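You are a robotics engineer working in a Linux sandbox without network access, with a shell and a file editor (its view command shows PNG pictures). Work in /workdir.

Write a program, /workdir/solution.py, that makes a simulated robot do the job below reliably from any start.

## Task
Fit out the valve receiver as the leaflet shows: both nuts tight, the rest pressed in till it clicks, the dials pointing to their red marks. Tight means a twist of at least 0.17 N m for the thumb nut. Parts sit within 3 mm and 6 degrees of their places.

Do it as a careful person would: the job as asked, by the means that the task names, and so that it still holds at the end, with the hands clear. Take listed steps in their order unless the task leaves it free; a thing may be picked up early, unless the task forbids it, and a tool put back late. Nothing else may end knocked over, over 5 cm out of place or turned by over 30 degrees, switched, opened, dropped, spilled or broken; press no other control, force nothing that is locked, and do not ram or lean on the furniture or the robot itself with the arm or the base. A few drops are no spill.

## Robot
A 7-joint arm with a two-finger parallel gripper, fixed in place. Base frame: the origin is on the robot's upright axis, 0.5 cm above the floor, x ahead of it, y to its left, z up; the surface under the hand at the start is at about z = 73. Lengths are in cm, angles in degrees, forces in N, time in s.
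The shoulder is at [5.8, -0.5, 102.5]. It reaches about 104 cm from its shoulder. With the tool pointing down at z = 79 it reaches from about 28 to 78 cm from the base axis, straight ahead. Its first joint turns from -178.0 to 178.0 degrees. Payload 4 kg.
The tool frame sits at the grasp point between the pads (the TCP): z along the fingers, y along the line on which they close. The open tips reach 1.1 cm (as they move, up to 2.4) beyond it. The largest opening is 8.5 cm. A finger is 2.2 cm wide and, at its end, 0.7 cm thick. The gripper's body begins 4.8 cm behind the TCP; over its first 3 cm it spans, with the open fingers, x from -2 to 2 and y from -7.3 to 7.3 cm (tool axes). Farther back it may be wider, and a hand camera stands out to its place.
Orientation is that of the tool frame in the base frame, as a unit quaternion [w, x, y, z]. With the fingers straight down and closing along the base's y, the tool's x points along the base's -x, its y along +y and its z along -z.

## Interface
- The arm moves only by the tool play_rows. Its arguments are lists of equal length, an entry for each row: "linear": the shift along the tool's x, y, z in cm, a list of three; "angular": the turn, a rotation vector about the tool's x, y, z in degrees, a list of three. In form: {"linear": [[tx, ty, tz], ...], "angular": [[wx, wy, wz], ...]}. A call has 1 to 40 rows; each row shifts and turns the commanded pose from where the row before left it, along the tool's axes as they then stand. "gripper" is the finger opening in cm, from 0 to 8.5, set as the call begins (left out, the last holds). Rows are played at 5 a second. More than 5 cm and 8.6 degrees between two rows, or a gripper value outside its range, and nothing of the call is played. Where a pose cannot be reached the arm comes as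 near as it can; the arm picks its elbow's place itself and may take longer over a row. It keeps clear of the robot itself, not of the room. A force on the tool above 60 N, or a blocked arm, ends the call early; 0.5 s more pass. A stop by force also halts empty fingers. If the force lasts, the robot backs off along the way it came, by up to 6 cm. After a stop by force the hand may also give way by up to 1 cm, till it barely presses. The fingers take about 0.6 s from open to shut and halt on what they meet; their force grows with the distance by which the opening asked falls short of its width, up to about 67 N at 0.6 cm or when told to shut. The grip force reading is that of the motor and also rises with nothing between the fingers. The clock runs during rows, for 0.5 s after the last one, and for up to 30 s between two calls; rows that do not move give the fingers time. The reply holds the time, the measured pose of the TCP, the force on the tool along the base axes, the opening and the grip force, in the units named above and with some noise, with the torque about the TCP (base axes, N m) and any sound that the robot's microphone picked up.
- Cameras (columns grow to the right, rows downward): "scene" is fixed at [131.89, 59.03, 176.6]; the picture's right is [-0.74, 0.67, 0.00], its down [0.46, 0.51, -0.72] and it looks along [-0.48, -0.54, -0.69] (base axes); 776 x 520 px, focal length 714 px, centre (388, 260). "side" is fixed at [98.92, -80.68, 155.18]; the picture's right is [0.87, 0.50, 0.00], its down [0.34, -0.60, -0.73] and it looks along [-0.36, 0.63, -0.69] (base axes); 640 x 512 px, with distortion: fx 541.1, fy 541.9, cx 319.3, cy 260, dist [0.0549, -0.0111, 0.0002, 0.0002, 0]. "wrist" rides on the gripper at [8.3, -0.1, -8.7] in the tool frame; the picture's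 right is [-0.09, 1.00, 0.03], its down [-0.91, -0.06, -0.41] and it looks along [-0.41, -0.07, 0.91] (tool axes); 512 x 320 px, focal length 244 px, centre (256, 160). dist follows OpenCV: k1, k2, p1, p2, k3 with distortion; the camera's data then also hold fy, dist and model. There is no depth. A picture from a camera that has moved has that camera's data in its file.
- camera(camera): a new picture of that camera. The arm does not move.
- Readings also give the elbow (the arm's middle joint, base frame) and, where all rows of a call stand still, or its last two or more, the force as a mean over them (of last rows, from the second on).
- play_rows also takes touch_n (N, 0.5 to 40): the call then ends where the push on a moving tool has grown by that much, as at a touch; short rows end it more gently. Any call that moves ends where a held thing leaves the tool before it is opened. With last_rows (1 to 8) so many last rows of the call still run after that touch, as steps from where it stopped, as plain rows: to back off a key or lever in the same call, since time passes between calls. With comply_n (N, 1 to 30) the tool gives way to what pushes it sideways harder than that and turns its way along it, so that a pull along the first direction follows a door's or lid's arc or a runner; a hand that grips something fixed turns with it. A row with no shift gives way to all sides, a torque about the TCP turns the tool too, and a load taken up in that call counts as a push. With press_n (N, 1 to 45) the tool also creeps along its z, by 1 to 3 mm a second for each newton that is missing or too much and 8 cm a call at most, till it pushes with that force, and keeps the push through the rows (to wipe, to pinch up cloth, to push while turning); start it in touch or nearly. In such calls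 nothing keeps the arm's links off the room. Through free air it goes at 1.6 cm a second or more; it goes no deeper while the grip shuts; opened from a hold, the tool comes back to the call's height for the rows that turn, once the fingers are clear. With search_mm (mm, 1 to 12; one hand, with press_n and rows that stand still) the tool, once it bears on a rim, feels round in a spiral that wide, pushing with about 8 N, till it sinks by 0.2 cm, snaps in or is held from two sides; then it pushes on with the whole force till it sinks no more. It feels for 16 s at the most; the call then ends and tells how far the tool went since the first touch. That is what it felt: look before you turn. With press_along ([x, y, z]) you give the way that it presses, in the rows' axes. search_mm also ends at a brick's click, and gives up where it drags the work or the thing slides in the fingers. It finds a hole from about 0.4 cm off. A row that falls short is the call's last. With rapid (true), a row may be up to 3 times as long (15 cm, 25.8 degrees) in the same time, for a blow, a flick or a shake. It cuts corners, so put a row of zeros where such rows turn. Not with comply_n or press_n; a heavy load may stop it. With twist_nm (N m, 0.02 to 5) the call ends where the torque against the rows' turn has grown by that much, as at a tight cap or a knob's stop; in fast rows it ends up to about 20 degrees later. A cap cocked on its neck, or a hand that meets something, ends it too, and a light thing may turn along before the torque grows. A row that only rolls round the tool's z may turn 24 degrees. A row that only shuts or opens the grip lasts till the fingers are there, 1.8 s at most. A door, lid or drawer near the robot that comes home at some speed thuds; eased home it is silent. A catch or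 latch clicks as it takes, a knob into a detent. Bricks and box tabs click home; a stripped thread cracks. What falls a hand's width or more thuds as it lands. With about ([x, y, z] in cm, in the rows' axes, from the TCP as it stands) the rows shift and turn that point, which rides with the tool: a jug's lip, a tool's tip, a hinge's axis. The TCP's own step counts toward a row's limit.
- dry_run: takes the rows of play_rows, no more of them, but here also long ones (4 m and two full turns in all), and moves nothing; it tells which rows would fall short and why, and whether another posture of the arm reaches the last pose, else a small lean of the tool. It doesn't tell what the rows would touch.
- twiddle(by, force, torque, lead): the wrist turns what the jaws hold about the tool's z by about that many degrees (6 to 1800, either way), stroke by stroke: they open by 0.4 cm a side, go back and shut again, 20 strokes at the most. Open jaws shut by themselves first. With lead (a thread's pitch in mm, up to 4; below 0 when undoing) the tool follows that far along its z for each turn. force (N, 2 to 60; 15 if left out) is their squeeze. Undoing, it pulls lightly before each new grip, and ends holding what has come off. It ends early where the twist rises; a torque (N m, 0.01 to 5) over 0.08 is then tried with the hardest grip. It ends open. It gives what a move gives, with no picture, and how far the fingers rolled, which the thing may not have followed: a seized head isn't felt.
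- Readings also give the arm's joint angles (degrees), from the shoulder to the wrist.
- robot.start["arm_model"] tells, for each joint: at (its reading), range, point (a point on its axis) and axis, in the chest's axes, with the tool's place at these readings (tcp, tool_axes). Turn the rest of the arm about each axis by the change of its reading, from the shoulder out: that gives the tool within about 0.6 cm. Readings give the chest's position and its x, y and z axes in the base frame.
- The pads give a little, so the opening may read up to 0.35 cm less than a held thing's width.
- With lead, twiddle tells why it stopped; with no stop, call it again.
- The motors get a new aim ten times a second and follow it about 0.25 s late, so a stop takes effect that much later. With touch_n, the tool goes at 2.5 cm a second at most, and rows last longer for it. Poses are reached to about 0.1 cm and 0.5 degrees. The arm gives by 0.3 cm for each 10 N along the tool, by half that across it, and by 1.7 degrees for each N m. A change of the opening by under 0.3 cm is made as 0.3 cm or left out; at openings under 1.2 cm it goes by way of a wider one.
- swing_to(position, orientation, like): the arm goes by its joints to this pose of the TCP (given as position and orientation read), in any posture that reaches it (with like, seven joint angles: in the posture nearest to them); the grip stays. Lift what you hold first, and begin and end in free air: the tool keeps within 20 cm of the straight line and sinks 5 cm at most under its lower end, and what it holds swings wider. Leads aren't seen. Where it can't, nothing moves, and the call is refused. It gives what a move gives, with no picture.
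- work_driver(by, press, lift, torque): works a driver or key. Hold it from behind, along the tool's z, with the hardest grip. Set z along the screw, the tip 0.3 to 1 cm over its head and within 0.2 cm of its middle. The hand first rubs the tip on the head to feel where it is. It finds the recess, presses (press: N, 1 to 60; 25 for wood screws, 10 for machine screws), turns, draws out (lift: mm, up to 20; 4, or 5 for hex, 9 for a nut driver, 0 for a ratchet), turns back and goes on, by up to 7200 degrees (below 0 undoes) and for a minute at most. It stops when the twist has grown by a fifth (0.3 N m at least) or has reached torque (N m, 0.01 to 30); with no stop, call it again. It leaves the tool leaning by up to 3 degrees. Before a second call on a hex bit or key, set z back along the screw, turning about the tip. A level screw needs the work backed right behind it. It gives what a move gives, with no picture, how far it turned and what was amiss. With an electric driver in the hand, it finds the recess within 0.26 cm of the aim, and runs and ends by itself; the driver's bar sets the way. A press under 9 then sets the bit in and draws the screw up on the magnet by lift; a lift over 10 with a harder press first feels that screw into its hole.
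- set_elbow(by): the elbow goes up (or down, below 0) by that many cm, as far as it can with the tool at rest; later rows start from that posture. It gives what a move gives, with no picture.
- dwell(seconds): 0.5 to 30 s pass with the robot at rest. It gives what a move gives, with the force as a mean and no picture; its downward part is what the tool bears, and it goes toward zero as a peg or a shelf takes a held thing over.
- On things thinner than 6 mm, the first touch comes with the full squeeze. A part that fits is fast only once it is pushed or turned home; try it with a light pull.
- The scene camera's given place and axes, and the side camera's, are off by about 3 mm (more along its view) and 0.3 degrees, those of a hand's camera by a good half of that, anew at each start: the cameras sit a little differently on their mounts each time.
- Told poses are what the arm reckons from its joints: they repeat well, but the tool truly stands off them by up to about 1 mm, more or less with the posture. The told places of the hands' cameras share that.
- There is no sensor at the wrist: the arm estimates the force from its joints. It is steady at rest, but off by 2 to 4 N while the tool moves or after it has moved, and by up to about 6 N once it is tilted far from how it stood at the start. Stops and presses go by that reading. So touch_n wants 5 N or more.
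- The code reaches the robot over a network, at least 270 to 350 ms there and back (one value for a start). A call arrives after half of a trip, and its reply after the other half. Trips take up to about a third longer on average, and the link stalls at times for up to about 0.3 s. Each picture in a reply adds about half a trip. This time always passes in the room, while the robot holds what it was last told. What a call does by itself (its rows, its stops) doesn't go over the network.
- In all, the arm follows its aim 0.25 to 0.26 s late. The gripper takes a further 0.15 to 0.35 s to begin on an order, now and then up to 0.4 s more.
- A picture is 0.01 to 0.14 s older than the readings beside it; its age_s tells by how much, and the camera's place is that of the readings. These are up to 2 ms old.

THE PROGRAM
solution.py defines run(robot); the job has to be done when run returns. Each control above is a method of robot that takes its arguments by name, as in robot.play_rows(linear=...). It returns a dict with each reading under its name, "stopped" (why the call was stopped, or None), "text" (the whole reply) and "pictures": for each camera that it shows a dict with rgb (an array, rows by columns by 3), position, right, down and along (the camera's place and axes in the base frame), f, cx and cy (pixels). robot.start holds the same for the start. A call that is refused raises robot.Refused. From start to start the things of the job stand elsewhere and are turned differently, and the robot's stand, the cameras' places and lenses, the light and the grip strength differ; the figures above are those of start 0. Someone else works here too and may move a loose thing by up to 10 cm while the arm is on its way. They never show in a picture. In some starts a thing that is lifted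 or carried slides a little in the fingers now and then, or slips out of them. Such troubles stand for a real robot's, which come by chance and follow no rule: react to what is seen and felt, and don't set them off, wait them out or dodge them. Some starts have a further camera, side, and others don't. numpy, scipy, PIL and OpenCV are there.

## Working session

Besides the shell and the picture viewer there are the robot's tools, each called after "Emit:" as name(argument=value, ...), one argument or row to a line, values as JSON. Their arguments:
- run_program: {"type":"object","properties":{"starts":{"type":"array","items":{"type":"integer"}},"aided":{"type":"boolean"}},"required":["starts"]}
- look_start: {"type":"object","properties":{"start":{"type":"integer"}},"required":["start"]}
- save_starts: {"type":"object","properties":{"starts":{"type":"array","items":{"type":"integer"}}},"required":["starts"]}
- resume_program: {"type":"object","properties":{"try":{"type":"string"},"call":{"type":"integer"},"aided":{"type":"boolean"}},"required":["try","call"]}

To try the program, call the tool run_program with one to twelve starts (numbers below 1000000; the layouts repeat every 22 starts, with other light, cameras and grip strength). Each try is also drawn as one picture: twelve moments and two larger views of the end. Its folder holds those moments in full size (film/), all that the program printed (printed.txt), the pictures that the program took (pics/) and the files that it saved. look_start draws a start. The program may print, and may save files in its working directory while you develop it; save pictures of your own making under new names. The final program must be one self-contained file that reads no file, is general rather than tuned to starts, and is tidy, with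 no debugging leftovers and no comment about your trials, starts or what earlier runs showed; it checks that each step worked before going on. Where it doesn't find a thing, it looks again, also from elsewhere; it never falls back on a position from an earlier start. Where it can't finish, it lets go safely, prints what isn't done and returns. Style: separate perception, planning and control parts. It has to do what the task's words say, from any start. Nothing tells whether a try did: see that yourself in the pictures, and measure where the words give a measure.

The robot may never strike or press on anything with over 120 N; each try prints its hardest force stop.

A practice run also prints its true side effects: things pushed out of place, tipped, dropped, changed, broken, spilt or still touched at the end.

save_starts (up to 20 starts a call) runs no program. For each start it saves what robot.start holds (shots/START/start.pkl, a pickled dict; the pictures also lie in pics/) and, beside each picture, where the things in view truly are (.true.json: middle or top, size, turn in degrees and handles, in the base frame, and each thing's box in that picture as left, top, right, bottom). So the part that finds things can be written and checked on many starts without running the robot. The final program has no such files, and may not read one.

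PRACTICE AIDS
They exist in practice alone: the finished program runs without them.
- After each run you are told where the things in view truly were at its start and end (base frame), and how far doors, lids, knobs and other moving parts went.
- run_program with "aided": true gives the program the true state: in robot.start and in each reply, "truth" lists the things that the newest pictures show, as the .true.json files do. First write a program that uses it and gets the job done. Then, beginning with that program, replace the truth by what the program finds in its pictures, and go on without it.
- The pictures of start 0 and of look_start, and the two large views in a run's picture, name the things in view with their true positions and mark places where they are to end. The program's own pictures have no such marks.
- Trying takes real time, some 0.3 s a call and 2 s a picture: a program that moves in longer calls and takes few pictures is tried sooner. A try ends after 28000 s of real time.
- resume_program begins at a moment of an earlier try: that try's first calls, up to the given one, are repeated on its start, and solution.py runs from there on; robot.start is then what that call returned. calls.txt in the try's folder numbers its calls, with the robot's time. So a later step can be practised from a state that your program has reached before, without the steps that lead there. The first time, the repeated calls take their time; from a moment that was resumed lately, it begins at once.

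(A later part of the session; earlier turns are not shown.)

```bash
cd /workdir && cat src/70_job.py && sed -n '/^# The job/,$p' solution.py
```

```text
# ======================================================================================
# Control: looking round
# ======================================================================================


class Scout:
    """Takes the wrist camera to where it has to look, and keeps the bench up to date."""

    def __init__(self, hand, bench):
        self.hand, self.bench = hand, bench

    def aim(self, room, point, distance, others=(), side=Z):
        """Points the camera at a place, or as nearly so as it can."""
        hand = self.hand
        if viewpoint := room.viewpoint(hand.mount.true, point, distance, hand.joints, hand.opening, others, side):
            with suppress(Trouble):
                hand.travel(room, *viewpoint)
                return  #dbg
        log('!aim failed')  #dbg

    def look_at(self, room, point, distance, others=(), side=Z):
        self.aim(room, point, distance, others, side)
        return self.hand.look()

    def look_round(self, point, distance):
        """Two views of a point from different sides."""
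        room, views = Room(self.hand.arm, self.bench, self.hand.part), []
        if not self.hand.hold and self.hand.opening < 8:
            self.hand.grip(8.5) if room.hand_gaps(Poses.of([self.hand.tool]), 8.5, 0.8)[0] > 0.5 else None  #dbg
        for _ in range(2):
            self.aim(room, point, distance, views)
            if not self.hand.hold and self.hand.opening < 8:
                self.hand.grip(8.5)
            views.append(self.hand.look())
        return views
# The job
# ======================================================================================

PITCH = 0.08


class Fitter:
    def __init__(self, robot):
        self.hand, self.bench = Hand(robot), Bench()

    def room(self, but=None):
        return Room(self.hand.arm, self.bench, but)

    def aim_camera(self, room, point, distance, others=()):
        hand = self.hand
        viewpoint = room.viewpoint(hand.mount.true, point, distance, hand.joints, hand.opening, others)
        if viewpoint:
            hand.travel(room, *viewpoint)

    def look_at(self, room, point, distance, others=()):
        self.aim_camera(room, point, distance, others)
        return self.hand.look()

    def survey(self):
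        hand, bench = self.hand, self.bench
        rough = spot_board([View(hand.picture("scene"))])
        room, pictures = self.room(), []
        for along in (-40, -24, -8, 8, 24, 40):
            self.aim_camera(room, rough(X * along), 40)
            pictures.append(hand.picture("wrist"))
        hand.mount = calibrate_mount(hand.mount.told, pictures, hand.opening)
        views = [View(picture, hand.mount, hand.opening) for picture in pictures]
        if not bench.find_fixtures(views):
            raise Trouble("the board and the cabinet were not found")
        views = self.sweep(-8, 31)
        bench.find_parts(bench.parts, views, bench.board.t, (58, 34))
        bench.headroom = 0
        report(self, 'survey', views)  #dbg

    def sweep(self, across, distance):
        """A row of views along the board."""
        room, board = self.room(), self.bench.board
        ends = sorted((-42, 42), key=lambda x: norm(board(X * x) - self.hand.tool.t))
        return [self.look_at(room, board(X * x + Y * across), distance) for x in np.linspace(*ends, 6)]

    def look_round(self, point, distance):
        """Two views of a point from different sides."""
        room, views = self.room(), []
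        for _ in range(2):
            views.append(self.look_at(room, point, distance, views))
        return views

    def search(self, part):
        """Looks for a lost part round the place where it was last seen, then all over the table."""
        def found(views, centre, half):
            for on_cabinet in (False, True):
                bench.find_parts([part for part in bench.parts if not part.pose], views, centre, half, on_cabinet)
            report(self, 'search', views[:2], part)  #dbg
            return part.pose

        bench = self.bench
        if part.last_seen is not None:
            below = np.append(part.last_seen[:2], bench.floor(part.last_seen))
            if found(self.look_round(below, 28), below, 28):
                return
        if not found(self.sweep(4, 24) + self.sweep(-16, 24), bench.board.t, (64, 40)):
            raise Trouble("it is nowhere to be seen")

    def inspect(self, part):
        """Measures a loose part from close by."""
        for _ in range(2):
            if not part.pose:
                self.search(part)
            views = self.look_round(part.middle, 13 + part.shape.radius)
            self.bench.refit(part, views)
            report(self, 'inspect', views, part)  #dbg
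            if part.pose:
                return
        raise Trouble("it is not where it seemed to be")

    def take(self, part, stance):
        hand, bench, hold = self.hand, self.bench, stance.hold
        hand.grip(stance.opening)
        hand.travel(self.room(), stance.tool.shifted(way_out(stance.tool) * HOVER), stance.wrist_way)
        view, screens = hand.look(), bench.screens(part, part.middle)
        pose = fit_edges(part.shape, stance.part, [view], [0.1, 0.1, 0.02, 0.3, 0.3, 0.5, 0.015], screens=screens,
                         frame=Pose(t=part.middle)).pose
        log('hover shift', pose(part.shape.middle) - part.middle)  #dbg
        part.pose = pose
        report(self, 'hover', [view], part)  #dbg
        if quality(part.shape, pose, [view], screens) < GONE:
            raise Trouble("it has moved")
        tool = pose @ hold.pose.inverse
        if hand.move(tool, 0.4, touch_n=7) and norm(hand.tool.t - tool.t) > 0.4:
            hand.release(stance.opening)
            raise Trouble("the fingers met something")
        log('grasp error', tool.inverse(hand.tool.t))  #dbg
        hold = Hold(hand.tool.inverse @ pose, hold.contact, hold.width)
        hand.grip(0)
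        log('width', hand.opening, 'for', hold.width)  #dbg
        if hand.opening < 0.5:
            hand.release(stance.opening)
            raise Trouble("the fingers closed on nothing")
        hold.width, hold.expected = hand.opening + 0.1, squeezed(part, hold)
        hand.part, hand.hold = part, hold
        hand.move(hand.tool.shifted(Z * HOVER), 0.8)
        view = hand.look()
        refit_hold(part, hold, view)
        report(self, 'lifted', [view], part)  #dbg

    def lay_down(self, stance):
        hand, part = self.hand, self.hand.part
        hand.travel(self.room(part), stance.tool.shifted(Z * HOVER), stance.wrist_way)
        hand.move(stance.tool.shifted(Z * 0.05), 0.4, touch_n=7)
        hand.release(stance.opening)

    def line_up(self, part, stance):
        """Brings the held part just over its seat; returns the seat's pose."""
        hand, bench, hold = self.hand, self.bench, self.hand.hold
        on_cabinet = bench.cabinet.inverse @ stance.part
        hand.travel(self.room(part), stance.tool.shifted(Z * HOVER), stance.wrist_way)
        for height in (0.8, 0.25):
            view = hand.look()
            refit_hold(part, hold, view)
            if not bench.refit_cabinet(view, stance.part.t):
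                raise Trouble("the cabinet is not where it was")
            report(self, 'seat', [view], part)  #dbg
            seat = bench.cabinet @ on_cabinet
            hand.move(seat.shifted(seat.axis * (part.kind.depth * bench.scale + height)) @ hold.pose.inverse, 0.5, 4)
        return seat

    def insert(self, part, seat):
        """Lowers the held part into its seat, feeling for the holes if it lands beside them."""
        def height():
            return seat.inverse(part.pose.t)[2]

        def where():  #dbg
            now = seat.inverse @ part.pose  #dbg
            return f'{now.t} {turn_vector(now.R)}'  #dbg
        self.where = where  #dbg
        hand, depth = self.hand, part.kind.depth * self.bench.scale
        log('before', where())  #dbg
        above, entered, home = (seat.shifted(seat.axis * h) @ hand.hold.pose.inverse for h in (depth + 0.2, depth - 0.3, -0.3))
        hand.play(rows_between(hand.tool, above, 0.3, 2) + rows_between(above, entered, 0.07, 1)
                  + rows_between(entered, home, 0.12, 1), touch_n=6)
        log('touched', where())  #dbg
        if height() > depth - 0.45:
            report(self, 'stuck', [hand.look()], part)  #dbg
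            hand.play([STILL] * 10, press_n=10, search_mm=3, press_along=-seat.axis @ hand.tool.R)
            log('searched', where())  #dbg
        report(self, 'in', [hand.look()], part)  #dbg
        return height() < depth - 0.45

    def press(self, seat, clicks):
        """Pushes ever harder along a seat's axis until there is a click, and eases off again."""
        hand = self.hand
        outward, pushed = unit((hand.tool.t - hand.arm.shoulder) * [1, 1, 0]), 6
        for force in (14, 22, 32, 45, 45):
            if hand.clicks > clicks:
                break
            sideways = (hand.force - seat.axis * (hand.force @ seat.axis)) * (pushed > 6) - 0.4 * (force - pushed) * outward
            hand.play([(0.02 * sideways / 3 @ hand.tool.R, 0 * Z)] * 3 + [STILL] * 3, press_n=force,
                      press_along=-seat.axis @ hand.tool.R)
            pushed = force
            log('pressed', force, self.where(), hand.force)  #dbg
        log('CLICK' if hand.clicks > clicks else 'NO CLICK', pushed)  #dbg
        hand.play([(0.008 * (pushed - 6) * outward / 3 @ hand.tool.R, 0 * Z)] * 3 + [STILL] * 2, press_n=3,
                  press_along=-seat.axis @ hand.tool.R)
        log('eased', self.where(), hand.force)  #dbg
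        return hand.clicks > clicks

    def seat_part(self, part, stance, seat):
        hand, clicks = self.hand, self.hand.clicks
        pose = self.line_up(part, stance)
        if not self.insert(part, pose) and hand.clicks == clicks:
            hand.move(hand.tool.shifted(pose.axis * HOVER), 1.0)
            raise Trouble("it did not go in")
        if part.kind is not NUT:
            part.fast = self.press(pose, clicks)
        hand.release(stance.opening)
        part.seat = seat
        view = hand.look()
        self.bench.refit_cabinet(view, pose.t, loose=True)
        report(self, 'done', [view], part)  #dbg

    def planner(self, part, seat):
        return Planner(self.hand.arm, self.hand.mount.true.t, self.bench, part, self.bench.place(self.bench.cabinet, seat))

    def tighten(self, part):
        nut_experiment(self, part)  #dbg

    def advance(self, part, seat, attempt):
        """Takes a part one stage further on the way to its seat."""
        hand = self.hand
        if not hand.hold:
            self.inspect(part)
            self.taken = self.planner(part, seat).taking()
            if not np.isfinite(self.taken.cost):
                raise Trouble("no way to take it")
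            log('plan', getattr(self.taken, 'note', 'direct'), '%.1f' % self.taken.cost, 'lean', angle_between(self.taken.tool.axis, -Z).round(), self.taken.hold.contact, self.taken.opening)  #dbg
            self.take(part, self.taken)
            self.tries = 2 * self.taken.direct
        planner = self.planner(part, seat)
        if self.tries:
            self.tries -= 1
            for hold in (hand.hold, self.taken.hold):
                stance = planner.seating(hold)
                log('seating %.1f' % stance.cost, 'lean', angle_between(stance.tool.axis, -Z).round())  #dbg
                if np.isfinite(stance.cost):
                    return self.seat_part(part, stance, seat)
        self.put_away(planner)

    def put_away(self, planner):
        stances = (planner.laying_down(hold) for hold in (self.hand.hold, self.taken.hold))
        self.lay_down(next((stance for stance in stances if np.isfinite(stance.cost)), self.taken))

    def work(self):
        self.survey()
        for part, (_, seat) in zip(self.bench.parts, sum(STEPS, [])):
            if skipped(self, part, seat): continue  #dbg
            for attempt in range(5):
                try:
                    mark(self, part, attempt)  #dbg
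                    self.advance(part, seat, attempt)
                    if part.seat and part.kind is NUT:
                        self.tighten(part)
                except (Trouble, self.hand.robot.Refused) as trouble:
                    log('TROUBLE', trouble)  #dbg
                    if 'no way' in str(trouble) or 'nowhere' in str(trouble): break  #dbg
                if part.seat:
                    break
            if self.hand.hold:
                try:
                    self.put_away(self.planner(part, seat))
                except Trouble:
                    self.hand.release(8.5)
        self.hand.move(self.hand.arm.raised(self.hand.tool, 15))


def run(robot):
    robot = Spy(robot)  #dbg
    Fitter(robot).work()


import os, time, pickle, builtins
np.set_printoptions(precision=2, suppress=True, linewidth=220, legacy='1.25')
_DBG = dict(file=None, truth=None, calls=0, time=0.0, n=0)


def log(*a):
    if _DBG['file']:
        builtins.print(*a, file=_DBG['file'], flush=True)


class Spy:
    KNOWN = ('text', 'time', 'position', 'orientation', 'contact_force', 'torque', 'grip_width', 'grasp_force', 'joint angles', 'elbow',
             'chest position', 'chest axes', 'truth', 'pictures', "joints allow a turn about the tool's z of", 'mean force')

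    def __init__(self, robot):
        self._r, self.start, self.Refused = robot, robot.start, robot.Refused
        _DBG['file'] = open('log.txt', 'w')
        _DBG['t0'] = time.time()

    def __getattr__(self, name):
        def call(**k):
            short = {a: (np.round(b, 2).tolist() if not isinstance(b, (str, bool)) else b) for a, b in k.items() if a not in ('linear', 'angular', 'position', 'orientation', 'like', 'press_along', 'about')}
            if 'linear' in k:
                short = dict(n=len(k['linear']), d=np.sum(k['linear'], 0).round(2).tolist(), **short)
            try:
                r = getattr(self._r, name)(**k)
            except self.Refused as e:
                log('   .', name, 'REFUSED', e)
                raise
            finally:
                _DBG['calls'] += 1
            if r.get('truth'):
                _DBG['truth'] = r['truth']
            if name != 'camera' and 'position' in r:
                _DBG['time'] = r['time']
                ex = {a: (b.split(';')[0] if isinstance(b, str) else b) for a, b in r.items() if a not in self.KNOWN and b is not None and not a.startswith('stopped in')}
                if 'like' in k and np.abs(np.array(k['like']) - r['joint angles']).max() > 8:
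                    ex['WANTED'] = np.round(k['like'])
                log('   .', _DBG['calls'], r['time'], name[:5], short, 'p', r['position'], 'F', r.get('mean force', r['contact_force']), 'T', r['torque'], 'g', r['grip_width'], r['grasp_force'],
                    'q', np.round(r['joint angles']).astype(int).tolist(), ex or '')
            return r
        return call


def truth_of(part):
    key = {'orange coil': 'orange', 'green coil': 'green', 'pilot light': 'pilot', 'thumb nut': 'nut'}.get(part.kind.name, part.kind.name)
    ts = [t for t in _DBG['truth'] or [] if key in t['name']]
    if not ts or part.pose is None:
        return ''
    t = min(ts, key=lambda t: norm(t['centre'] - part.middle))
    return f"true-est {np.array(t['centre']) - part.middle} tilt {t['tilt']}/{angle_between(part.pose.axis, Z):.0f} yaw {t['yaw']}/{heading(part.pose.R[:, 0]):.0f}"


def overlay(view, items, centre=None, half=None, out=400):
    if centre is not None:
        u = view.project(np.array(centre)); k = out / 2 / (half * view.focal / norm(centre - view.camera.t)); off = out / 2 - k * u; size = (out, out)
    else:
        k, off, size = 1, np.zeros(2), tuple(map(int, view.size))
    im = cv2.warpAffine(view.rgb[..., ::-1].copy(), np.array([[k, 0, off[0]], [0, k, off[1]]], float), size, flags=cv2.INTER_CUBIC)
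    for n, (sh, po) in enumerate(items):
        t = Tracing(sh, po, view, items[:1] if n else ())
        for a, b in zip(view.project(po(t.points - t.spans * .2)) * k + off, view.project(po(t.points + t.spans * .2)) * k + off):
            if max(abs(a).max(), abs(b).max()) < 5000:
                cv2.line(im, tuple((a * 16).astype(int)), tuple((b * 16).astype(int)), (0, 255, 0) if n else (255, 0, 255), 1, cv2.LINE_AA, 4)
    return im


def plain(view):
    return dict(rgb=view.rgb, f=view.focal, centre=view.centre, camera=(view.camera.R, view.camera.t), opening=view.opening,
                tool=(view.tool.R, view.tool.t) if hasattr(view, 'tool') else None)


def state(fitter):
    B = fitter.bench
    return dict(scale=B.scale, table=B.table, cloth=B.cloth, table_outline=B.table_outline, seats=[p.seat for p in B.parts],
                poses=[p and (p.R, p.t) for p in [B.board, B.cabinet, B.leaflet] + [p.pose for p in B.parts]],
                mount=[(m.R, m.t) for m in (fitter.hand.mount.told, fitter.hand.mount.true)], joints=fitter.hand.joints, shoulder=fitter.hand.arm.shoulder)


def report(fitter, tag, views, part=None):
    if not _DBG['file']:
        return
    B = fitter.bench
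    _DBG['n'] += 1
    name = f"d{_DBG['n']:03d}_{tag}" + ('_' + part.kind.name.replace(' ', '') if part else '')
    if part is None:
        for p in B.parts:
            log('  ', p.kind.name, 'q %.2f' % p.quality, truth_of(p))
        ims = [overlay(v, B.screens()) for v in views]
        ims += [ims[0] * 0] * (-len(ims) % 3)
        im = np.vstack([np.hstack(ims[k:k + 3]) for k in range(0, len(ims), 3)])
    elif part.pose is None:
        log(name, 'not found')
        im = np.hstack([overlay(v, []) for v in views])
    else:
        log(name, 'q %.2f' % quality(part.shape, part.pose, views, B.screens(part, part.middle)), truth_of(part))
        im = np.hstack([overlay(v, [(part.shape, part.pose), (B.cabinet_shape, B.cabinet), (B.holder_shape, B.board)], part.middle, part.shape.radius + 2.5) for v in views])
    cv2.imwrite(name + '.jpg', im)
    with open('views.pkl', 'ab') as f:
        pickle.dump(dict(name=name, part=part and B.parts.index(part), state=state(fitter), truth=_DBG['truth'],
                         views=[{**plain(v), 'rgb': cv2.imencode('.jpg', v.rgb, [cv2.IMWRITE_JPEG_QUALITY, 96, cv2.IMWRITE_JPEG_SAMPLING_FACTOR, cv2.IMWRITE_JPEG_SAMPLING_FACTOR_444])[1]} for v in views]), f)


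def mark(fitter, part, attempt):
    log(f"== {part.kind.name} attempt {attempt} call {_DBG['calls']} t {_DBG['time']:.0f} cpu {time.process_time():.0f} wall {time.time() - _DBG['t0']:.0f}")
    with open('states.pkl', 'ab') as f:
        pickle.dump((_DBG['calls'], state(fitter)), f)


def skipped(fitter, part, seat):
    if part.kind is not NUT:
        return False
    B = fitter.bench
    d = {y: norm((B.place(B.cabinet, (12, y, 0, 0)).t - fitter.hand.arm.shoulder)[:2]) for y in (5, -5)}
    return d[seat[1]] < d[-seat[1]]


def nut_state(fitter, part):
    fitter.hand.look()
    T = _DBG['truth'] or []
    ns = sorted([t for t in T if 'nut' in t['name']], key=lambda t: norm(t['centre'] - part.middle))[:1]
    return ' '.join(f"{t['name'][-7:]} {t['centre']} yaw {t['yaw']}" for t in ns + [t for t in T if 'cabinet' in t['name']])


def nut_experiment(self, part):
    hand = self.hand
    stance, span = self.planner(part, part.seat).stroke()
    centre, width = stance.hold.pose, stance.hold.width
    lean = angle_between(centre.axis, -Z)
    log('stroke', stance.cost, span, 'lean', lean, stance.hold.contact)
    if not np.isfinite(stance.cost):
        return
    hand.grip(width + 0.9)
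    hand.travel(self.room(), stance.tool.shifted(Z * HOVER), stance.wrist_way)
    view = hand.look()
    before = self.bench.cabinet
    self.bench.refit_cabinet(view, stance.part.t)
    tool = self.bench.cabinet @ before.inverse @ stance.tool
    hand.move(tool.shifted(Z * 0.45), 0.5)
    total = 0
    stops = 0
    while total < 2900:
        start = hand.tool
        stopped = hand.orbit(centre, -span, 8.5, sink=PITCH * span / 360 * (total < 2000), gripper=width - 0.3, twist_nm=0.22)
        turned = (-turn_vector(hand.tool.R @ start.R.T)[2] + 5) % 360 - 5
        total += turned
        log('NUT', round(turned), round(total), stopped[:60], 'T', hand.torque, 'F', hand.force, nut_state(self, part))
        if stopped:
            stops += 1
            if total > 1300 and stops > 1 or stops > 14:
                break
        hand.orbit(centre, max(turned, 1) if stopped else span, 20, gripper=width + 0.9, rapid=True)
    hand.orbit(centre, max(turned, 1) if stopped else 1, 20, gripper=width + 0.9, rapid=True)
    log('NUT open', 'T', hand.torque, nut_state(self, part))
    hand.grip(0)
    log('NUT shut', 'T', hand.torque, nut_state(self, part))
    for k in range(10):
        hand.orbit(centre, -2.5, 1.25, **(dict(press_n=20, press_along=-centre.axis) if k >= 4 else {}))
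        log('NUT step', k, 'T', hand.torque, 'F', hand.force, nut_state(self, part))
    hand.play([STILL] * 4, press_n=2, press_along=-centre.axis)
    hand.release(width + 0.9)
    view = hand.look()
    if not self.bench.refit_cabinet(view, stance.part.t, loose=True):
        self.bench.find_cabinet(self.look_round(self.bench.cabinet.t, 32))
```

```bash
cd /workdir && cat src/10_geometry.py src/20_models.py
```

```text
"""Fits out the valve receiver. Lengths are in cm, angles in degrees, forces in N."""
from copy import copy
from dataclasses import dataclass, field
from functools import cache, cached_property
from itertools import product
from operator import itemgetter

import cv2
import numpy as np
from scipy.ndimage import gaussian_filter
from scipy.spatial import ConvexHull, cKDTree
from scipy.spatial.transform import Rotation

cv2.setNumThreads(1)

# ======================================================================================
# Geometry
# ======================================================================================

X, Y, Z = np.eye(3)
first = itemgetter(0)


def norm(v):
    return np.linalg.norm(v, axis=-1)


def unit(v):
    return v / np.maximum(norm(v), 1e-9)[..., None]


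def dot(a, b):
    return np.einsum("...i,...i->...", a, b)


def turn(vector):
    """The matrix (or matrices) of a rotation vector in degrees."""
    return Rotation.from_rotvec(vector, degrees=True).as_matrix()


def turn_vector(matrix):
    return Rotation.from_matrix(matrix).as_rotvec(degrees=True)


def angle_between(a, b):
    return np.degrees(np.arccos(np.clip(dot(unit(a), unit(b)), -1, 1)))


def turn_onto(a, b):
    """The smallest rotation that takes direction a to direction b."""
    return turn(unit(np.cross(a, b)) * angle_between(a, b))


def heading(v):
    return np.degrees(np.arctan2(v[1], v[0]))


def level(angle):
    """The horizontal unit vector with this heading."""
    return turn(Z * angle)[:, 0]


def wrap(angle, period=360):
    return (angle + period / 2) % period - period / 2


def corners(bounds):
    """The eight corners of a box given by its lowest and highest one."""
    return np.array(list(product(*np.transpose(bounds))))


def spread_directions(count):
    """Unit vectors spread evenly over the sphere."""
    z = (2 * np.arange(count) + 1) / count - 1
    spin = np.arange(count) * np.pi * (3 - np.sqrt(5))
    return np.c_[np.sqrt(1 - z ** 2) * np.cos(spin), np.sqrt(1 - z ** 2) * np.sin(spin), z]


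def even_picks(weights, count):
    """Indices drawn evenly in proportion to the weights."""
    total = np.cumsum(weights)
    return np.searchsorted(total, (np.arange(count) + 0.5) / count * total[-1])


DIRECTIONS = spread_directions(160)
SKETCH = 60


class Pose:
    """A rigid placement with axes R and origin t; calling it places points."""

    def __init__(self, R=np.eye(3), t=(0, 0, 0)):
        self.R, self.t = np.asarray(R, float), np.asarray(t, float)

    def __call__(self, points):
        return points @ self.R.T + self.t

    def __matmul__(self, other):
        return type(other)(self.R @ other.R, self(other.t))

    @property
    def inverse(self):
        return Pose(self.R.T, -self.t @ self.R)

    @property
    def axis(self):
        return self.R[..., 2]

    def shifted(self, shift):
        return type(self)(self.R, self.t + shift)

    def turned(self, R, about):
        return Pose(R @ self.R, R @ (self.t - about) + about)


class Poses(Pose):
    """A row of placements."""

    def __call__(self, points):
        return np.float32(points) @ np.float32(self.R.swapaxes(1, 2)) + np.float32(self.t[:, None])

    def __getitem__(self, index):
        return (Poses if self.t[index].ndim > 1 else Pose)(self.R[index], self.t[index])

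    @classmethod
    def of(cls, poses):
        return cls(np.vstack([pose.R.reshape(-1, 3, 3) for pose in poses]), np.vstack([pose.t for pose in poses]))


class Solid:
    """A skin stretched over rings of vertices, with a material for each band between two."""

    def __init__(self, rings, materials):
        rings = np.asarray(rings, float)
        if isinstance(materials, str):
            materials = [materials] * (len(rings) - 1)
        ends = np.broadcast_to(rings.mean(1, keepdims=True), rings.shape)
        self.rings = np.concatenate([ends[:1], rings, ends[-1:]])
        self.materials = np.array([materials[0], *materials, materials[-1]])
        self.beside = np.roll(self.rings, -1, 1)
        across = np.cross(self.beside[1:] - self.rings[:-1], self.rings[1:] - self.beside[:-1])
        self.normals, self.areas = unit(across), norm(across) / 2
        self.bounds = np.array([rings.min((0, 1)), rings.max((0, 1))])
        self.flat = norm(ends[-1, 0] - ends[0, 0]) < 0.01

    def edges(self):
        """Both ends of each edge, the normals of the two faces there, and their materials."""
        V, N = self.rings, self.normals
        M = np.repeat(self.materials[:, None], V.shape[1], 1)
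        around = V[1:-1], self.beside[1:-1], N[1:], N[:-1], M[1:], M[:-1]
        along = V[:-1], V[1:], np.roll(N, 1, 1), N, M, M
        return [np.concatenate([a.reshape(-1, *a.shape[2:]), b.reshape(-1, *b.shape[2:])])
                for a, b in zip(around, along)]

    def skin(self, spacing):
        """Points spread evenly over the surface, with their normals and materials."""
        total = np.cumsum(self.areas)
        marks = np.arange(0.5, total[-1] / spacing ** 2) * spacing ** 2
        face = np.searchsorted(total, marks)
        band, side = np.unravel_index(face, self.areas.shape)
        u = ((total[face] - marks) / self.areas[band, side])[:, None]
        v = np.arange(len(face)) * 0.618034 % 1
        low, high = (norm(self.beside[band + k, side] - self.rings[band + k, side]) for k in (0, 1))
        v = (v * (low + high) / (low + np.sqrt(low ** 2 + v * (high ** 2 - low ** 2)) + 1e-9))[:, None]
        a, b = (self.rings[band + k, side] * u + self.beside[band + k, side] * (1 - u) for k in (0, 1))
        return a * (1 - v) + b * v, self.normals[band, side], self.materials[band]

    def convex_pieces(self):
        """For each band, the planes (normal, offset) that enclose it."""
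        V = self.rings
        step = max(1, V.shape[1] // 12)
        for k in range(1, len(V) - 2):
            lids = [unit(np.cross(V[j, 1] - V[j, 0], V[j, 2] - V[j, 1])) for j in (k, k + 1)]
            if (V[k + 1].mean(0) - V[k].mean(0)) @ lids[0] > 0.05:
                normals = np.vstack([self.normals[k, ::step], -lids[0], lids[1]])
                yield np.c_[normals, dot(normals, np.vstack([V[k, ::step], V[k, 0], V[k + 1, 0]]))]


def box(material, size, foot=(0, 0, 0), R=np.eye(3)):
    """A block that stands on the point foot."""
    outline = np.array([[1, 1, 0], [-1, 1, 0], [-1, -1, 0], [1, -1, 0]]) * np.array(size) / 2
    return Solid(Pose(R, foot)(np.array([outline, outline + Z * size[2]])), material)


def circle(radius, sides):
    angles = np.arange(sides) * 2 * np.pi / sides
    return np.c_[np.cos(angles), np.sin(angles), 0 * angles] * radius * (1 + 2.5 / sides ** 2)


def lathe(materials, profile, foot=(0, 0, 0), R=np.eye(3), sides=None):
    """A turned shape, from (radius, height) pairs going up."""
    sides = sides or (24 if max(radius for radius, _ in profile) > 0.5 else 12)
    return Solid(Pose(R, foot)(np.array([circle(r, sides) + Z * z for r, z in profile])), materials)


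def disc(material, radius, centre, R=np.eye(3), sides=None):
    """A flat round mark or the mouth of a hole."""
    return lathe(material, [(radius, 0), (radius, 0.004)], centre, R, sides)


class Shape:
    """A rigid body made of solids: what a camera sees of it and what a hand may hit."""

    def __init__(self, solids, scale=1.0, spacing=0.25):
        self.solids = [Solid(s.rings[1:-1] * scale, list(s.materials[1:-1])) for s in solids]
        self.scale, self.spacing = scale, spacing * scale
        self.vertices = np.vstack([s.rings.reshape(-1, 3) for s in self.solids])
        self.bounds = np.array([self.vertices.min(0), self.vertices.max(0)])
        self.middle = self.bounds.mean(0)
        self.radius = norm(self.vertices - self.middle).max()
        pieces = [piece for s in self.solids for piece in s.convex_pieces()]
        self.planes = np.vstack(pieces).astype(np.float32)
        self.first_planes = np.cumsum([0] + [len(piece) for piece in pieces[:-1]])
        self.edges = [np.concatenate(column) for column in zip(*(s.edges() for s in self.solids))]

    def skin(self, spacing):
        """Points on the surface, with their normals and materials; flat marks cover what they lie on."""
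        points, normals, materials = map(np.concatenate, zip(*(s.skin(spacing) for s in self.solids)))
        keep = np.ones(len(points), bool)
        for mark in (s for s in self.solids if s.flat):
            middle = mark.bounds.mean(0)
            near = np.flatnonzero(norm(points - middle) < norm(mark.rings[1] - middle).max())
            under = (np.abs(points[near] - middle) < mark.bounds[1] - middle + 0.08).all(1)
            keep[near[under & (materials[near] != mark.materials[0])]] = False
        return points[keep], normals[keep], materials[keep]

    @cached_property
    def cloud(self):
        return np.vstack([self.vertices] + [s.skin(self.spacing / 3)[0] for s in self.solids if not s.flat])

    @cached_property
    def patches(self):
        """For each of the DIRECTIONS, surface points that face it, and their materials.

        Small patches of a material get more than their share of the points.
        """
        points, normals, materials = self.skin(self.radius / 50)
        names = sorted(set(materials) - {"hole"})
        groups = [np.flatnonzero(materials == name) for name in names]
        chosen = np.concatenate([group[(np.arange(160) * 0.754878 % 1 * len(group)).astype(int)] for group in groups])
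        labels = np.repeat(np.arange(len(names)), 160)
        shares = np.array([len(group) ** 0.6 for group in groups])[labels]
        points, picks = points[chosen], []
        for direction in DIRECTIONS:
            weights = shares * np.maximum(normals[chosen] @ direction, 0)
            weights[weights > 0] *= ~self.hides(points[weights > 0], direction * 1e3)
            picks.append(even_picks(weights, 70))
        return points[picks].astype(np.float32), labels[picks], names

    @cached_property
    def sketches(self):
        """For each of the DIRECTIONS, the starts and then the ends of SKETCH pieces of the outline."""
        sketches = []
        for direction in DIRECTIONS:
            points, spans, _, crease = self.outline(direction * 1e3)
            pick = even_picks(norm(np.cross(spans, direction)) * np.where(crease, 0.3, 1), SKETCH)
            sketches.append(np.vstack([points[pick], points[pick] + spans[pick]]))
        return np.array(sketches, np.float32)

    @cached_property
    def hulls(self):
        """Clouds of vertices whose convex hulls make up the body."""
        return [s.rings[k:k + 3].reshape(-1, 3) for s in self.solids if not s.flat
                for k in range(1, len(s.rings) - 2, 2)]

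    def holds(self, points, margin=0.0):
        """Whether each point lies in the body, or within the margin of it."""
        outside = points @ self.planes[:, :3].T - self.planes[:, 3]
        return np.maximum.reduceat(outside, self.first_planes, 1).min(1) < margin

    def hides(self, points, eye):
        """Whether the body lies between each point and the eye."""
        depth = self.planes[:, 3] - 0.015 - points.astype(np.float32) @ self.planes[:, :3].T
        rate = (eye - points).astype(np.float32) @ self.planes[:, :3].T
        crossing = depth / np.where(rate == 0, 1e-9, rate)
        enter = np.maximum.reduceat(np.where(rate < 0, crossing, 0), self.first_planes, 1)
        leave = np.minimum.reduceat(np.where(rate >= 0, crossing, 1), self.first_planes, 1)
        return (enter < leave).any(1)

    def outline(self, eye):
        """Short pieces of the edges seen from the eye: middles, spans and the material left of each."""
        start, end, left, right, left_material, right_material = self.edges
        sees_left, sees_right = dot(left, eye - start) > 0, dot(right, eye - start) > 0
        marked = (left_material != right_material) | (dot(left, right) < 0.6)
        shown = np.flatnonzero((sees_left != sees_right) | (sees_left & marked))
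        counts = np.ceil(norm(end[shown] - start[shown]) / self.spacing - 0.037).astype(int)
        edge = np.repeat(shown, counts)
        rank = np.arange(len(edge)) - np.repeat(np.cumsum(counts) - counts, counts)
        spans = (end[edge] - start[edge]) / np.repeat(counts, counts)[:, None]
        points = start[edge] + spans * (rank[:, None] + 0.5)
        spans *= np.where(sees_left[edge], 1, -1)[:, None]
        materials = np.where(sees_left, left_material, right_material)[edge]
        crease = (sees_left & sees_right & (left_material == right_material))[edge]
        seen = ~self.hides(points, eye)
        return points[seen], spans[seen], materials[seen], crease[seen]

# ======================================================================================
# What the hand, the cabinet and the parts look like
# ======================================================================================

# The ranges of hue, saturation and value in which each material shows.
ANY_HUE = (0, 360)
COLOURS = {
    "amber": [((27, 50), (0.55, 1), (0.5, 1))],
    "beech": [((22, 55), (0.2, 0.6), (0.4, 1))],
    "black": [((-20, 70), (0, 0.58), (0, 0.38)), (ANY_HUE, (0, 0.25), (0, 0.38)), (ANY_HUE, (0, 1), (0, 0.08))],
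    "blue": [((206, 235), (0.35, 0.9), (0.3, 1))],
    "brass": [((25, 55), (0.6, 1), (0.25, 1)), ((30, 65), (0.25, 1), (0.8, 1)),
              (ANY_HUE, (0, 0.4), (0.98, 1))],
    "brown": [((0, 29), (0.45, 0.95), (0.12, 0.48))],
    "gold": [((33, 56), (0.55, 0.95), (0.4, 1))],
    "green": [((92, 145), (0.33, 0.8), (0.15, 0.85))],
    "maroon": [((-12, 18), (0.52, 1), (0.2, 0.78))],
    "mirror": [((-20, 70), (0, 0.6), (0, 0.26)), (ANY_HUE, (0, 0.25), (0, 0.35)), (ANY_HUE, (0, 1), (0, 0.15))],
    "orange": [((15, 40), (0.55, 1), (0.5, 1)), ((12, 30), (0.42, 1), (0.85, 1))],
    "purple": [((250, 325), (0.2, 1), (0.1, 1))],
    "red": [((-12, 15), (0.6, 1), (0.35, 1))],
    "silver": [(ANY_HUE, (0, 0.18), (0.3, 1))],
    "steel": [(ANY_HUE, (0, 0.4), (0.22, 1))],
    "table": [((10, 62), (0.2, 0.85), (0.4, 1))],
    "teal": [((150, 202), (0.3, 0.85), (0.2, 0.9))],
    "walnut": [((10, 50), (0.3, 0.9), (0.1, 0.6))],
    "white": [(ANY_HUE, (0, 0.3), (0.5, 1))],
    "yellow": [((22, 45), (0.48, 0.88), (0.3, 0.9))],
}


def tip_reach(opening):
    """How far the finger tips stand beyond the TCP."""
    return np.sqrt(33.05 - (opening / 2 - 0.57) ** 2) - 3.3


def finger_blocks(opening):
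    """Both fingers as boxes (low corner, high corner) in the tool frame."""
    side, tip = opening / 2, tip_reach(opening)
    one = np.array([[[-1.1, side, tip - 3.8], [1.1, side + 0.8, tip]],
                    [[-0.7, side, tip - 3.8], [0.7, side + 1.35, tip - 0.7]],
                    [[-1.35, side + 0.3, tip - 6.0], [1.35, side + 1.9, tip - 3.7]],
                    [[-1.35, side + 0.3, tip - 6.2], [1.35, side + 3.1, tip - 4.4]]])
    return np.concatenate([one, np.sort(one * [1, -1, 1], 1)])


def body_blocks(opening):
    """The rest of the hand: finger links, housing, cable box, wrist camera and the arm's own camera."""
    side, tip = opening / 2, tip_reach(opening)
    blocks = [(-2, 2, side + 1.4, -8, tip - 4.6), (-1.4, 1.4, 0.55 * side + 5, -8, tip - 6.2),
              (-2, 2, 0.25 * side + 6.2, -10.5, -5.6), (-3.7, 3.7, 2.2, -17, -6.6), (-2.9, 2.9, 3.9, -17, -6.6),
              (-6.5, 0, 2.1, -13, -8), (0, 10.5, 2.0, -13.5, -7.6), (0, 7.3, 4.6, -19, -13.8)]
    return np.array([[[x0, -half, z0], [x1, half, z1]] for x0, x1, half, z0, z1 in blocks])


def pad_solids(opening):
    """The pads, each a rubber sheet on a plate with rounded tip corners."""
    outline = np.array([[1.1, -3.75], [1.1, -0.3], [1.0, -0.1], [0.8, 0], [-0.8, 0], [-1.0, -0.1],
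                        [-1.1, -0.3], [-1.1, -3.75]]) + [0, tip_reach(opening)]
    rings = np.array([np.c_[outline, np.full(8, opening / 2 + depth)] for depth in (0, 0.12, 0.72)])
    return [Solid(rings @ np.c_[-side * X, Z, side * Y].T, ["black", "steel"]) for side in (1, -1)]


ONE_PIN = [(0, 0)]
TWO_PINS = [(-0.8, 0), (0.8, 0)]
FOUR_PINS = list(product((-0.6, 0.6), repeat=2))


def pins(pattern):
    return [lathe("steel", [(0.08, -1.0), (0.15, -0.8), (0.15, 0)], (x, y, 0)) for x, y in pattern]


def socket(material, size, x, y, pattern, bore):
    return [box(material, (*size, 1.2), (x, y, 0))] + [disc("hole", bore, (x + a, y + b, 1.2)) for a, b in pattern]


def square_socket(material, side, height, x, y):
    return [box(material, (side, side, height), (x, y, 0)), box("hole", (1.24, 1.24, 0.004), (x, y, height))]


def cabinet_solids():
    solids = [box("black", (29.3, 15.35, 0.3), (0, 0, -0.3)), box("walnut", (29.9, 15.9, 5.0), (0, 0, -5.3))]
    for x in (-5.5, 0, 5.5):
        solids += socket("white", (3.26, 3.26), x, 5, FOUR_PINS, 0.17)
    for x, y in ((-2.8, 0.6), (2.8, 0.6), (-11.6, 6), (-11.6, 2)):
        solids += socket("white", (3.26, 1.66), x, y, TWO_PINS, 0.17)
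    solids += socket("brass", (1.8, 1.8), 7.2, -4.4, ONE_PIN, 0.17) + square_socket("brass", 3.02, 1.7, -12, -2.8)
    for x in (-5.2, 1.8):
        solids += [lathe("brass", [(0.82, 0), (0.82, 0.2)], (x, -4.4, 0)),
                   lathe("brass", [(0.28, 0.2), (0.28, 1.4)], (x, -4.4, 0))]
    solids += [lathe("brass", [(0.25, 0), (0.25, 1.7)], (12, y, 0)) for y in (-5, 5)]
    return solids + [disc("brass", 0.26, (x, y, 0.08)) for x in (-14.1, 14.1) for y in (-7.1, 7.1)]


def board_solids():
    solids = [box("teal", (71.8, 23.5, 0.8), (0, 0, -0.8)), box("beech", (0.6, 1.8, 4.2), (25.35, 7.2, 0))]
    for x in (-32.75, -26.05, -19.35):
        solids += socket("beech", (3, 3), x, 7, FOUR_PINS, 0.2)
    for x, y in ((-32.15, -6.8), (-25.75, -6.8), (-31.45, 0), (-21.95, 0)):
        solids += socket("beech", (3, 1.8), x, y, TWO_PINS, 0.2)
    solids += socket("beech", (1.6, 1.6), -19.45, -6.8, ONE_PIN, 0.2)
    return solids + square_socket("beech", 2.6, 1.5, 19.95, 7.2)


def leaflet_solids():
    return [box("white", (42, 0.1, 29.7), (0, 0, 0.3), turn(X * -30))]


def valve_solids(colour):
    profile = [(1.3, 0), (1.3, 2.15), (1.38, 2.7), (1.8, 4.6), (1.75, 5.58), (1.53, 6.3), (0.99, 7.05), (0.25, 7.45)]
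    return [lathe(["brown"] + [colour] * 3 + ["mirror"] * 3, profile)] + pins(FOUR_PINS)


def coil_solids(colour, radius):
    ring = lathe(colour, [(radius, -0.7), (radius, 0.7)], (0, 0, radius + 1), turn(X * 90), 32)
    eyes = [disc("hole", radius - 1.25, (0, -0.7 * side, radius + 1), turn(X * 90 * side)) for side in (1, -1)]
    return [ring, box("brown", (2.9, 1.4, 1.25))] + eyes + pins(TWO_PINS)


def condenser_solids():
    def ring(x, y, bevel, z):
        half = np.array([[x, y - bevel, z], [x - bevel, y, z], [bevel - x, y, z], [-x, y - bevel, z]])
        return np.vstack([half, half * [-1, -1, 1]])

    rings = [ring(1.24, 0.55, 0.01, 0), ring(1.38, 0.69, 0.14, 0.14), ring(1.38, 0.69, 0.14, 2.45), ring(1.24, 0.55, 0.01, 2.59)]
    return [Solid(rings, "blue")] + pins(TWO_PINS)


def pilot_solids():
    profile = [(0.7, 0), (0.7, 1.27), (0.8, 1.86), (0.6, 2.55), (0.25, 2.77)]
    return [lathe(["brass"] + ["amber"] * 3, profile)] + pins(ONE_PIN)


def nut_solids():
    return [lathe("brass", [(0.75, 0), (0.75, 0.5), (1.21, 0.63), (1.21, 1.78)]),
            disc("hole", 0.22, (0, 0, 1.78)), disc("hole", 0.22, (0, 0, 0), turn(X * 180))]


def dial_solids():
    return [lathe("brown", [(2.48, 0), (2.48, 0.12), (1.35, 0.5), (1.15, 2.12)], sides=32),
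            box("white", (1.15, 0.27, 0.004), (0.54, 0, 2.17)),
            box("white", (1.05, 0.27, 0.004), (1.98, 0, 0.45), turn(Y * 10))]


def transformer_solids():
    return [box("steel", (2.6, 12.38, 0.36)), box("black", (4.12, 1.74, 3.82), (0, 0, 0.36)),
            box("yellow", (2.74, 3.14, 2.05), (0, 0, 1.26))] + [disc("hole", 0.28, (0, y, 0.36)) for y in (-5, 5)]


def horn_solids():
    """The horn's mouth opens along +x; each station is (x, z, bend, radius)."""
    stations = [(0, 1.4, 0, 0.71), (0, 3, 2, 0.71), (0.18, 4.3, 20, 0.81), (0.76, 5.4, 45, 0.93),
                (1.45, 5.83, 60, 1.09), (2.4, 6.16, 72, 1.36), (3.6, 6.28, 86, 1.88), (4.5, 6.27, 90, 2.51),
                (5.3, 6.27, 90, 3.64), (5.41, 6.27, 90, 3.87), (5.52, 6.27, 90, 3.9), (5.53, 6.27, 90, 3.8)]
    rings = [Pose(turn(Y * bend), (x, 0, z))(circle(radius, 24)) for x, z, bend, radius in stations]
    neck = Solid(rings, ["maroon"] * 8 + ["brass"] * 2 + ["maroon"])
    return [neck, lathe("brass", [(1.08, 0), (1.08, 1.4)]), box("brass", (1.16, 1.16, 1.2), (0, 0, -1.2))]


@dataclass
class Pinch:
    """A place where the pads can hold a part, and the lines along which they get a firm hold there."""
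    point: np.ndarray
    axes: list = None     # None for any line across a round part
    cost: float = 0.0     # infinite where the hold is only good enough for moving the part


@dataclass(eq=False)
class Kind:
    """A sort of part. Its frame has z up when it is fitted, and its origin where it meets its seat."""
    name: str
    solids: list
    cues: list        # the materials that give it away
    period: int       # the turn about z that leaves it the same; 0 for any
    rests: list       # turns from upright into the ways it may lie
    twins: list       # turns about its body's middle that leave it looking much the same
    pinches: list
    depth: float = 1.0    # how far it goes into or onto its seat

    @property
    def is_round(self):
        return all(pinch.axes is None for pinch in self.pinches)


def valve(colour):
    return Kind(f"{colour} valve", valve_solids(colour), [colour, "mirror"], 90, [X * 82],
                [Z * a for a in range(-36, 46, 9) if a], [Pinch(Z * 4.9), Pinch(Z * 1.2, None, 1.0)])


def coil(colour, radius):
    return Kind(f"{colour} coil", coil_solids(colour, radius), [colour], 180, [X * 90, Y * 80], [],
                [Pinch(Z * 2 * radius, [Y]), Pinch(np.array([radius - 1, 0, radius + 1.5]), [Y], 1.2),
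                 Pinch(Z * (radius + 1), [X], 0.3),
                 Pinch(Z * (radius + 1), [turn(Y * a) @ X for a in (-20, 20)], 1.0)])


TRANSFORMER = Kind("transformer", transformer_solids(), ["black", "yellow"], 180, [Y * 90, X * 38], [],
                   [Pinch(Z * 3.0, [X]), Pinch(Z * 2.5, [Y], 0.2)], 1.7)
NUT = Kind("thumb nut", nut_solids(), ["brass"], 0, [X * 90], [X * 180], [Pinch(Z * 1.3)], 1.3)
CONDENSER = Kind("condenser", condenser_solids(), ["blue"], 180, [X * 90], [Y * 90, Y * 180, Y * 270],
                 [Pinch(Z * 1.6, [X, Y])])
DIAL = Kind("dial", dial_solids(), ["brown"], 360, [X * 180, X * 125], [Z * a for a in range(12, 360, 12)],
            [Pinch(Z * 1.75)], 1.2)
PILOT = Kind("pilot light", pilot_solids(), ["amber"], 0, [X * 88], [X * 180], [Pinch(Z * 1.5)])
HORN = Kind("horn", horn_solids(), ["maroon"], 360,
            [Y * 90] + [turn_vector(turn(X * 75 * side) @ turn(Z * 15 * side)) for side in (1, -1)], [],
            [Pinch(Z * 0.9), Pinch(Z * 3.0, None, 0.5), Pinch(np.array([0.4, 0, 5.0]), [Y], np.inf),
             Pinch(np.array([5.4, 0, 6.27]), [turn(X * a) @ Y for a in range(0, 180, 15)], np.inf)], 1.2)
ORANGE_COIL, GREEN_COIL = coil("orange", 2.1), coil("green", 2.7)
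VALVES = RED_VALVE, GOLD_VALVE, SILVER_VALVE = valve("red"), valve("gold"), valve("silver")

# The leaflet's steps in order; for each part its seat (x, y, z, turn) on the cabinet.
STEPS = [
    [(TRANSFORMER, (12, 0, 0, 0))],
    [(NUT, (12, 5, 0.4, 0)), (NUT, (12, -5, 0.4, 0))],
    [(CONDENSER, (-2.8, 0.6, 1.2, 0)), (CONDENSER, (2.8, 0.6, 1.2, 0))],
    [(DIAL, (-5.2, -4.4, 0.2, 90)), (DIAL, (1.8, -4.4, 0.2, 90))],
    [(PILOT, (7.2, -4.4, 1.2, 0))],
    [(ORANGE_COIL, (-11.6, 2, 1.2, 0)), (GREEN_COIL, (-11.6, 6, 1.2, 0))],
    [(GOLD_VALVE, (0, 5, 1.2, 0)), (RED_VALVE, (-5.5, 5, 1.2, 0)), (SILVER_VALVE, (5.5, 5, 1.2, 0))],
    [(HORN, (-12, -2.8, 1.7, -90))],
]

# The holders on the board in which parts can stand: which kinds they take, and their seats.
HOLDERS = [
    *[(VALVES, (x, 7, 1.2)) for x in (-32.75, -26.05, -19.35)],
    *[((CONDENSER, ORANGE_COIL, GREEN_COIL), (x, y, 1.2))
      for x, y in ((-32.15, -6.8), (-25.75, -6.8), (-31.45, 0), (-21.95, 0))],
    ((PILOT,), (-19.45, -6.8, 1.2)),
    ((HORN,), (19.95, 7.2, 1.5)),
]
```

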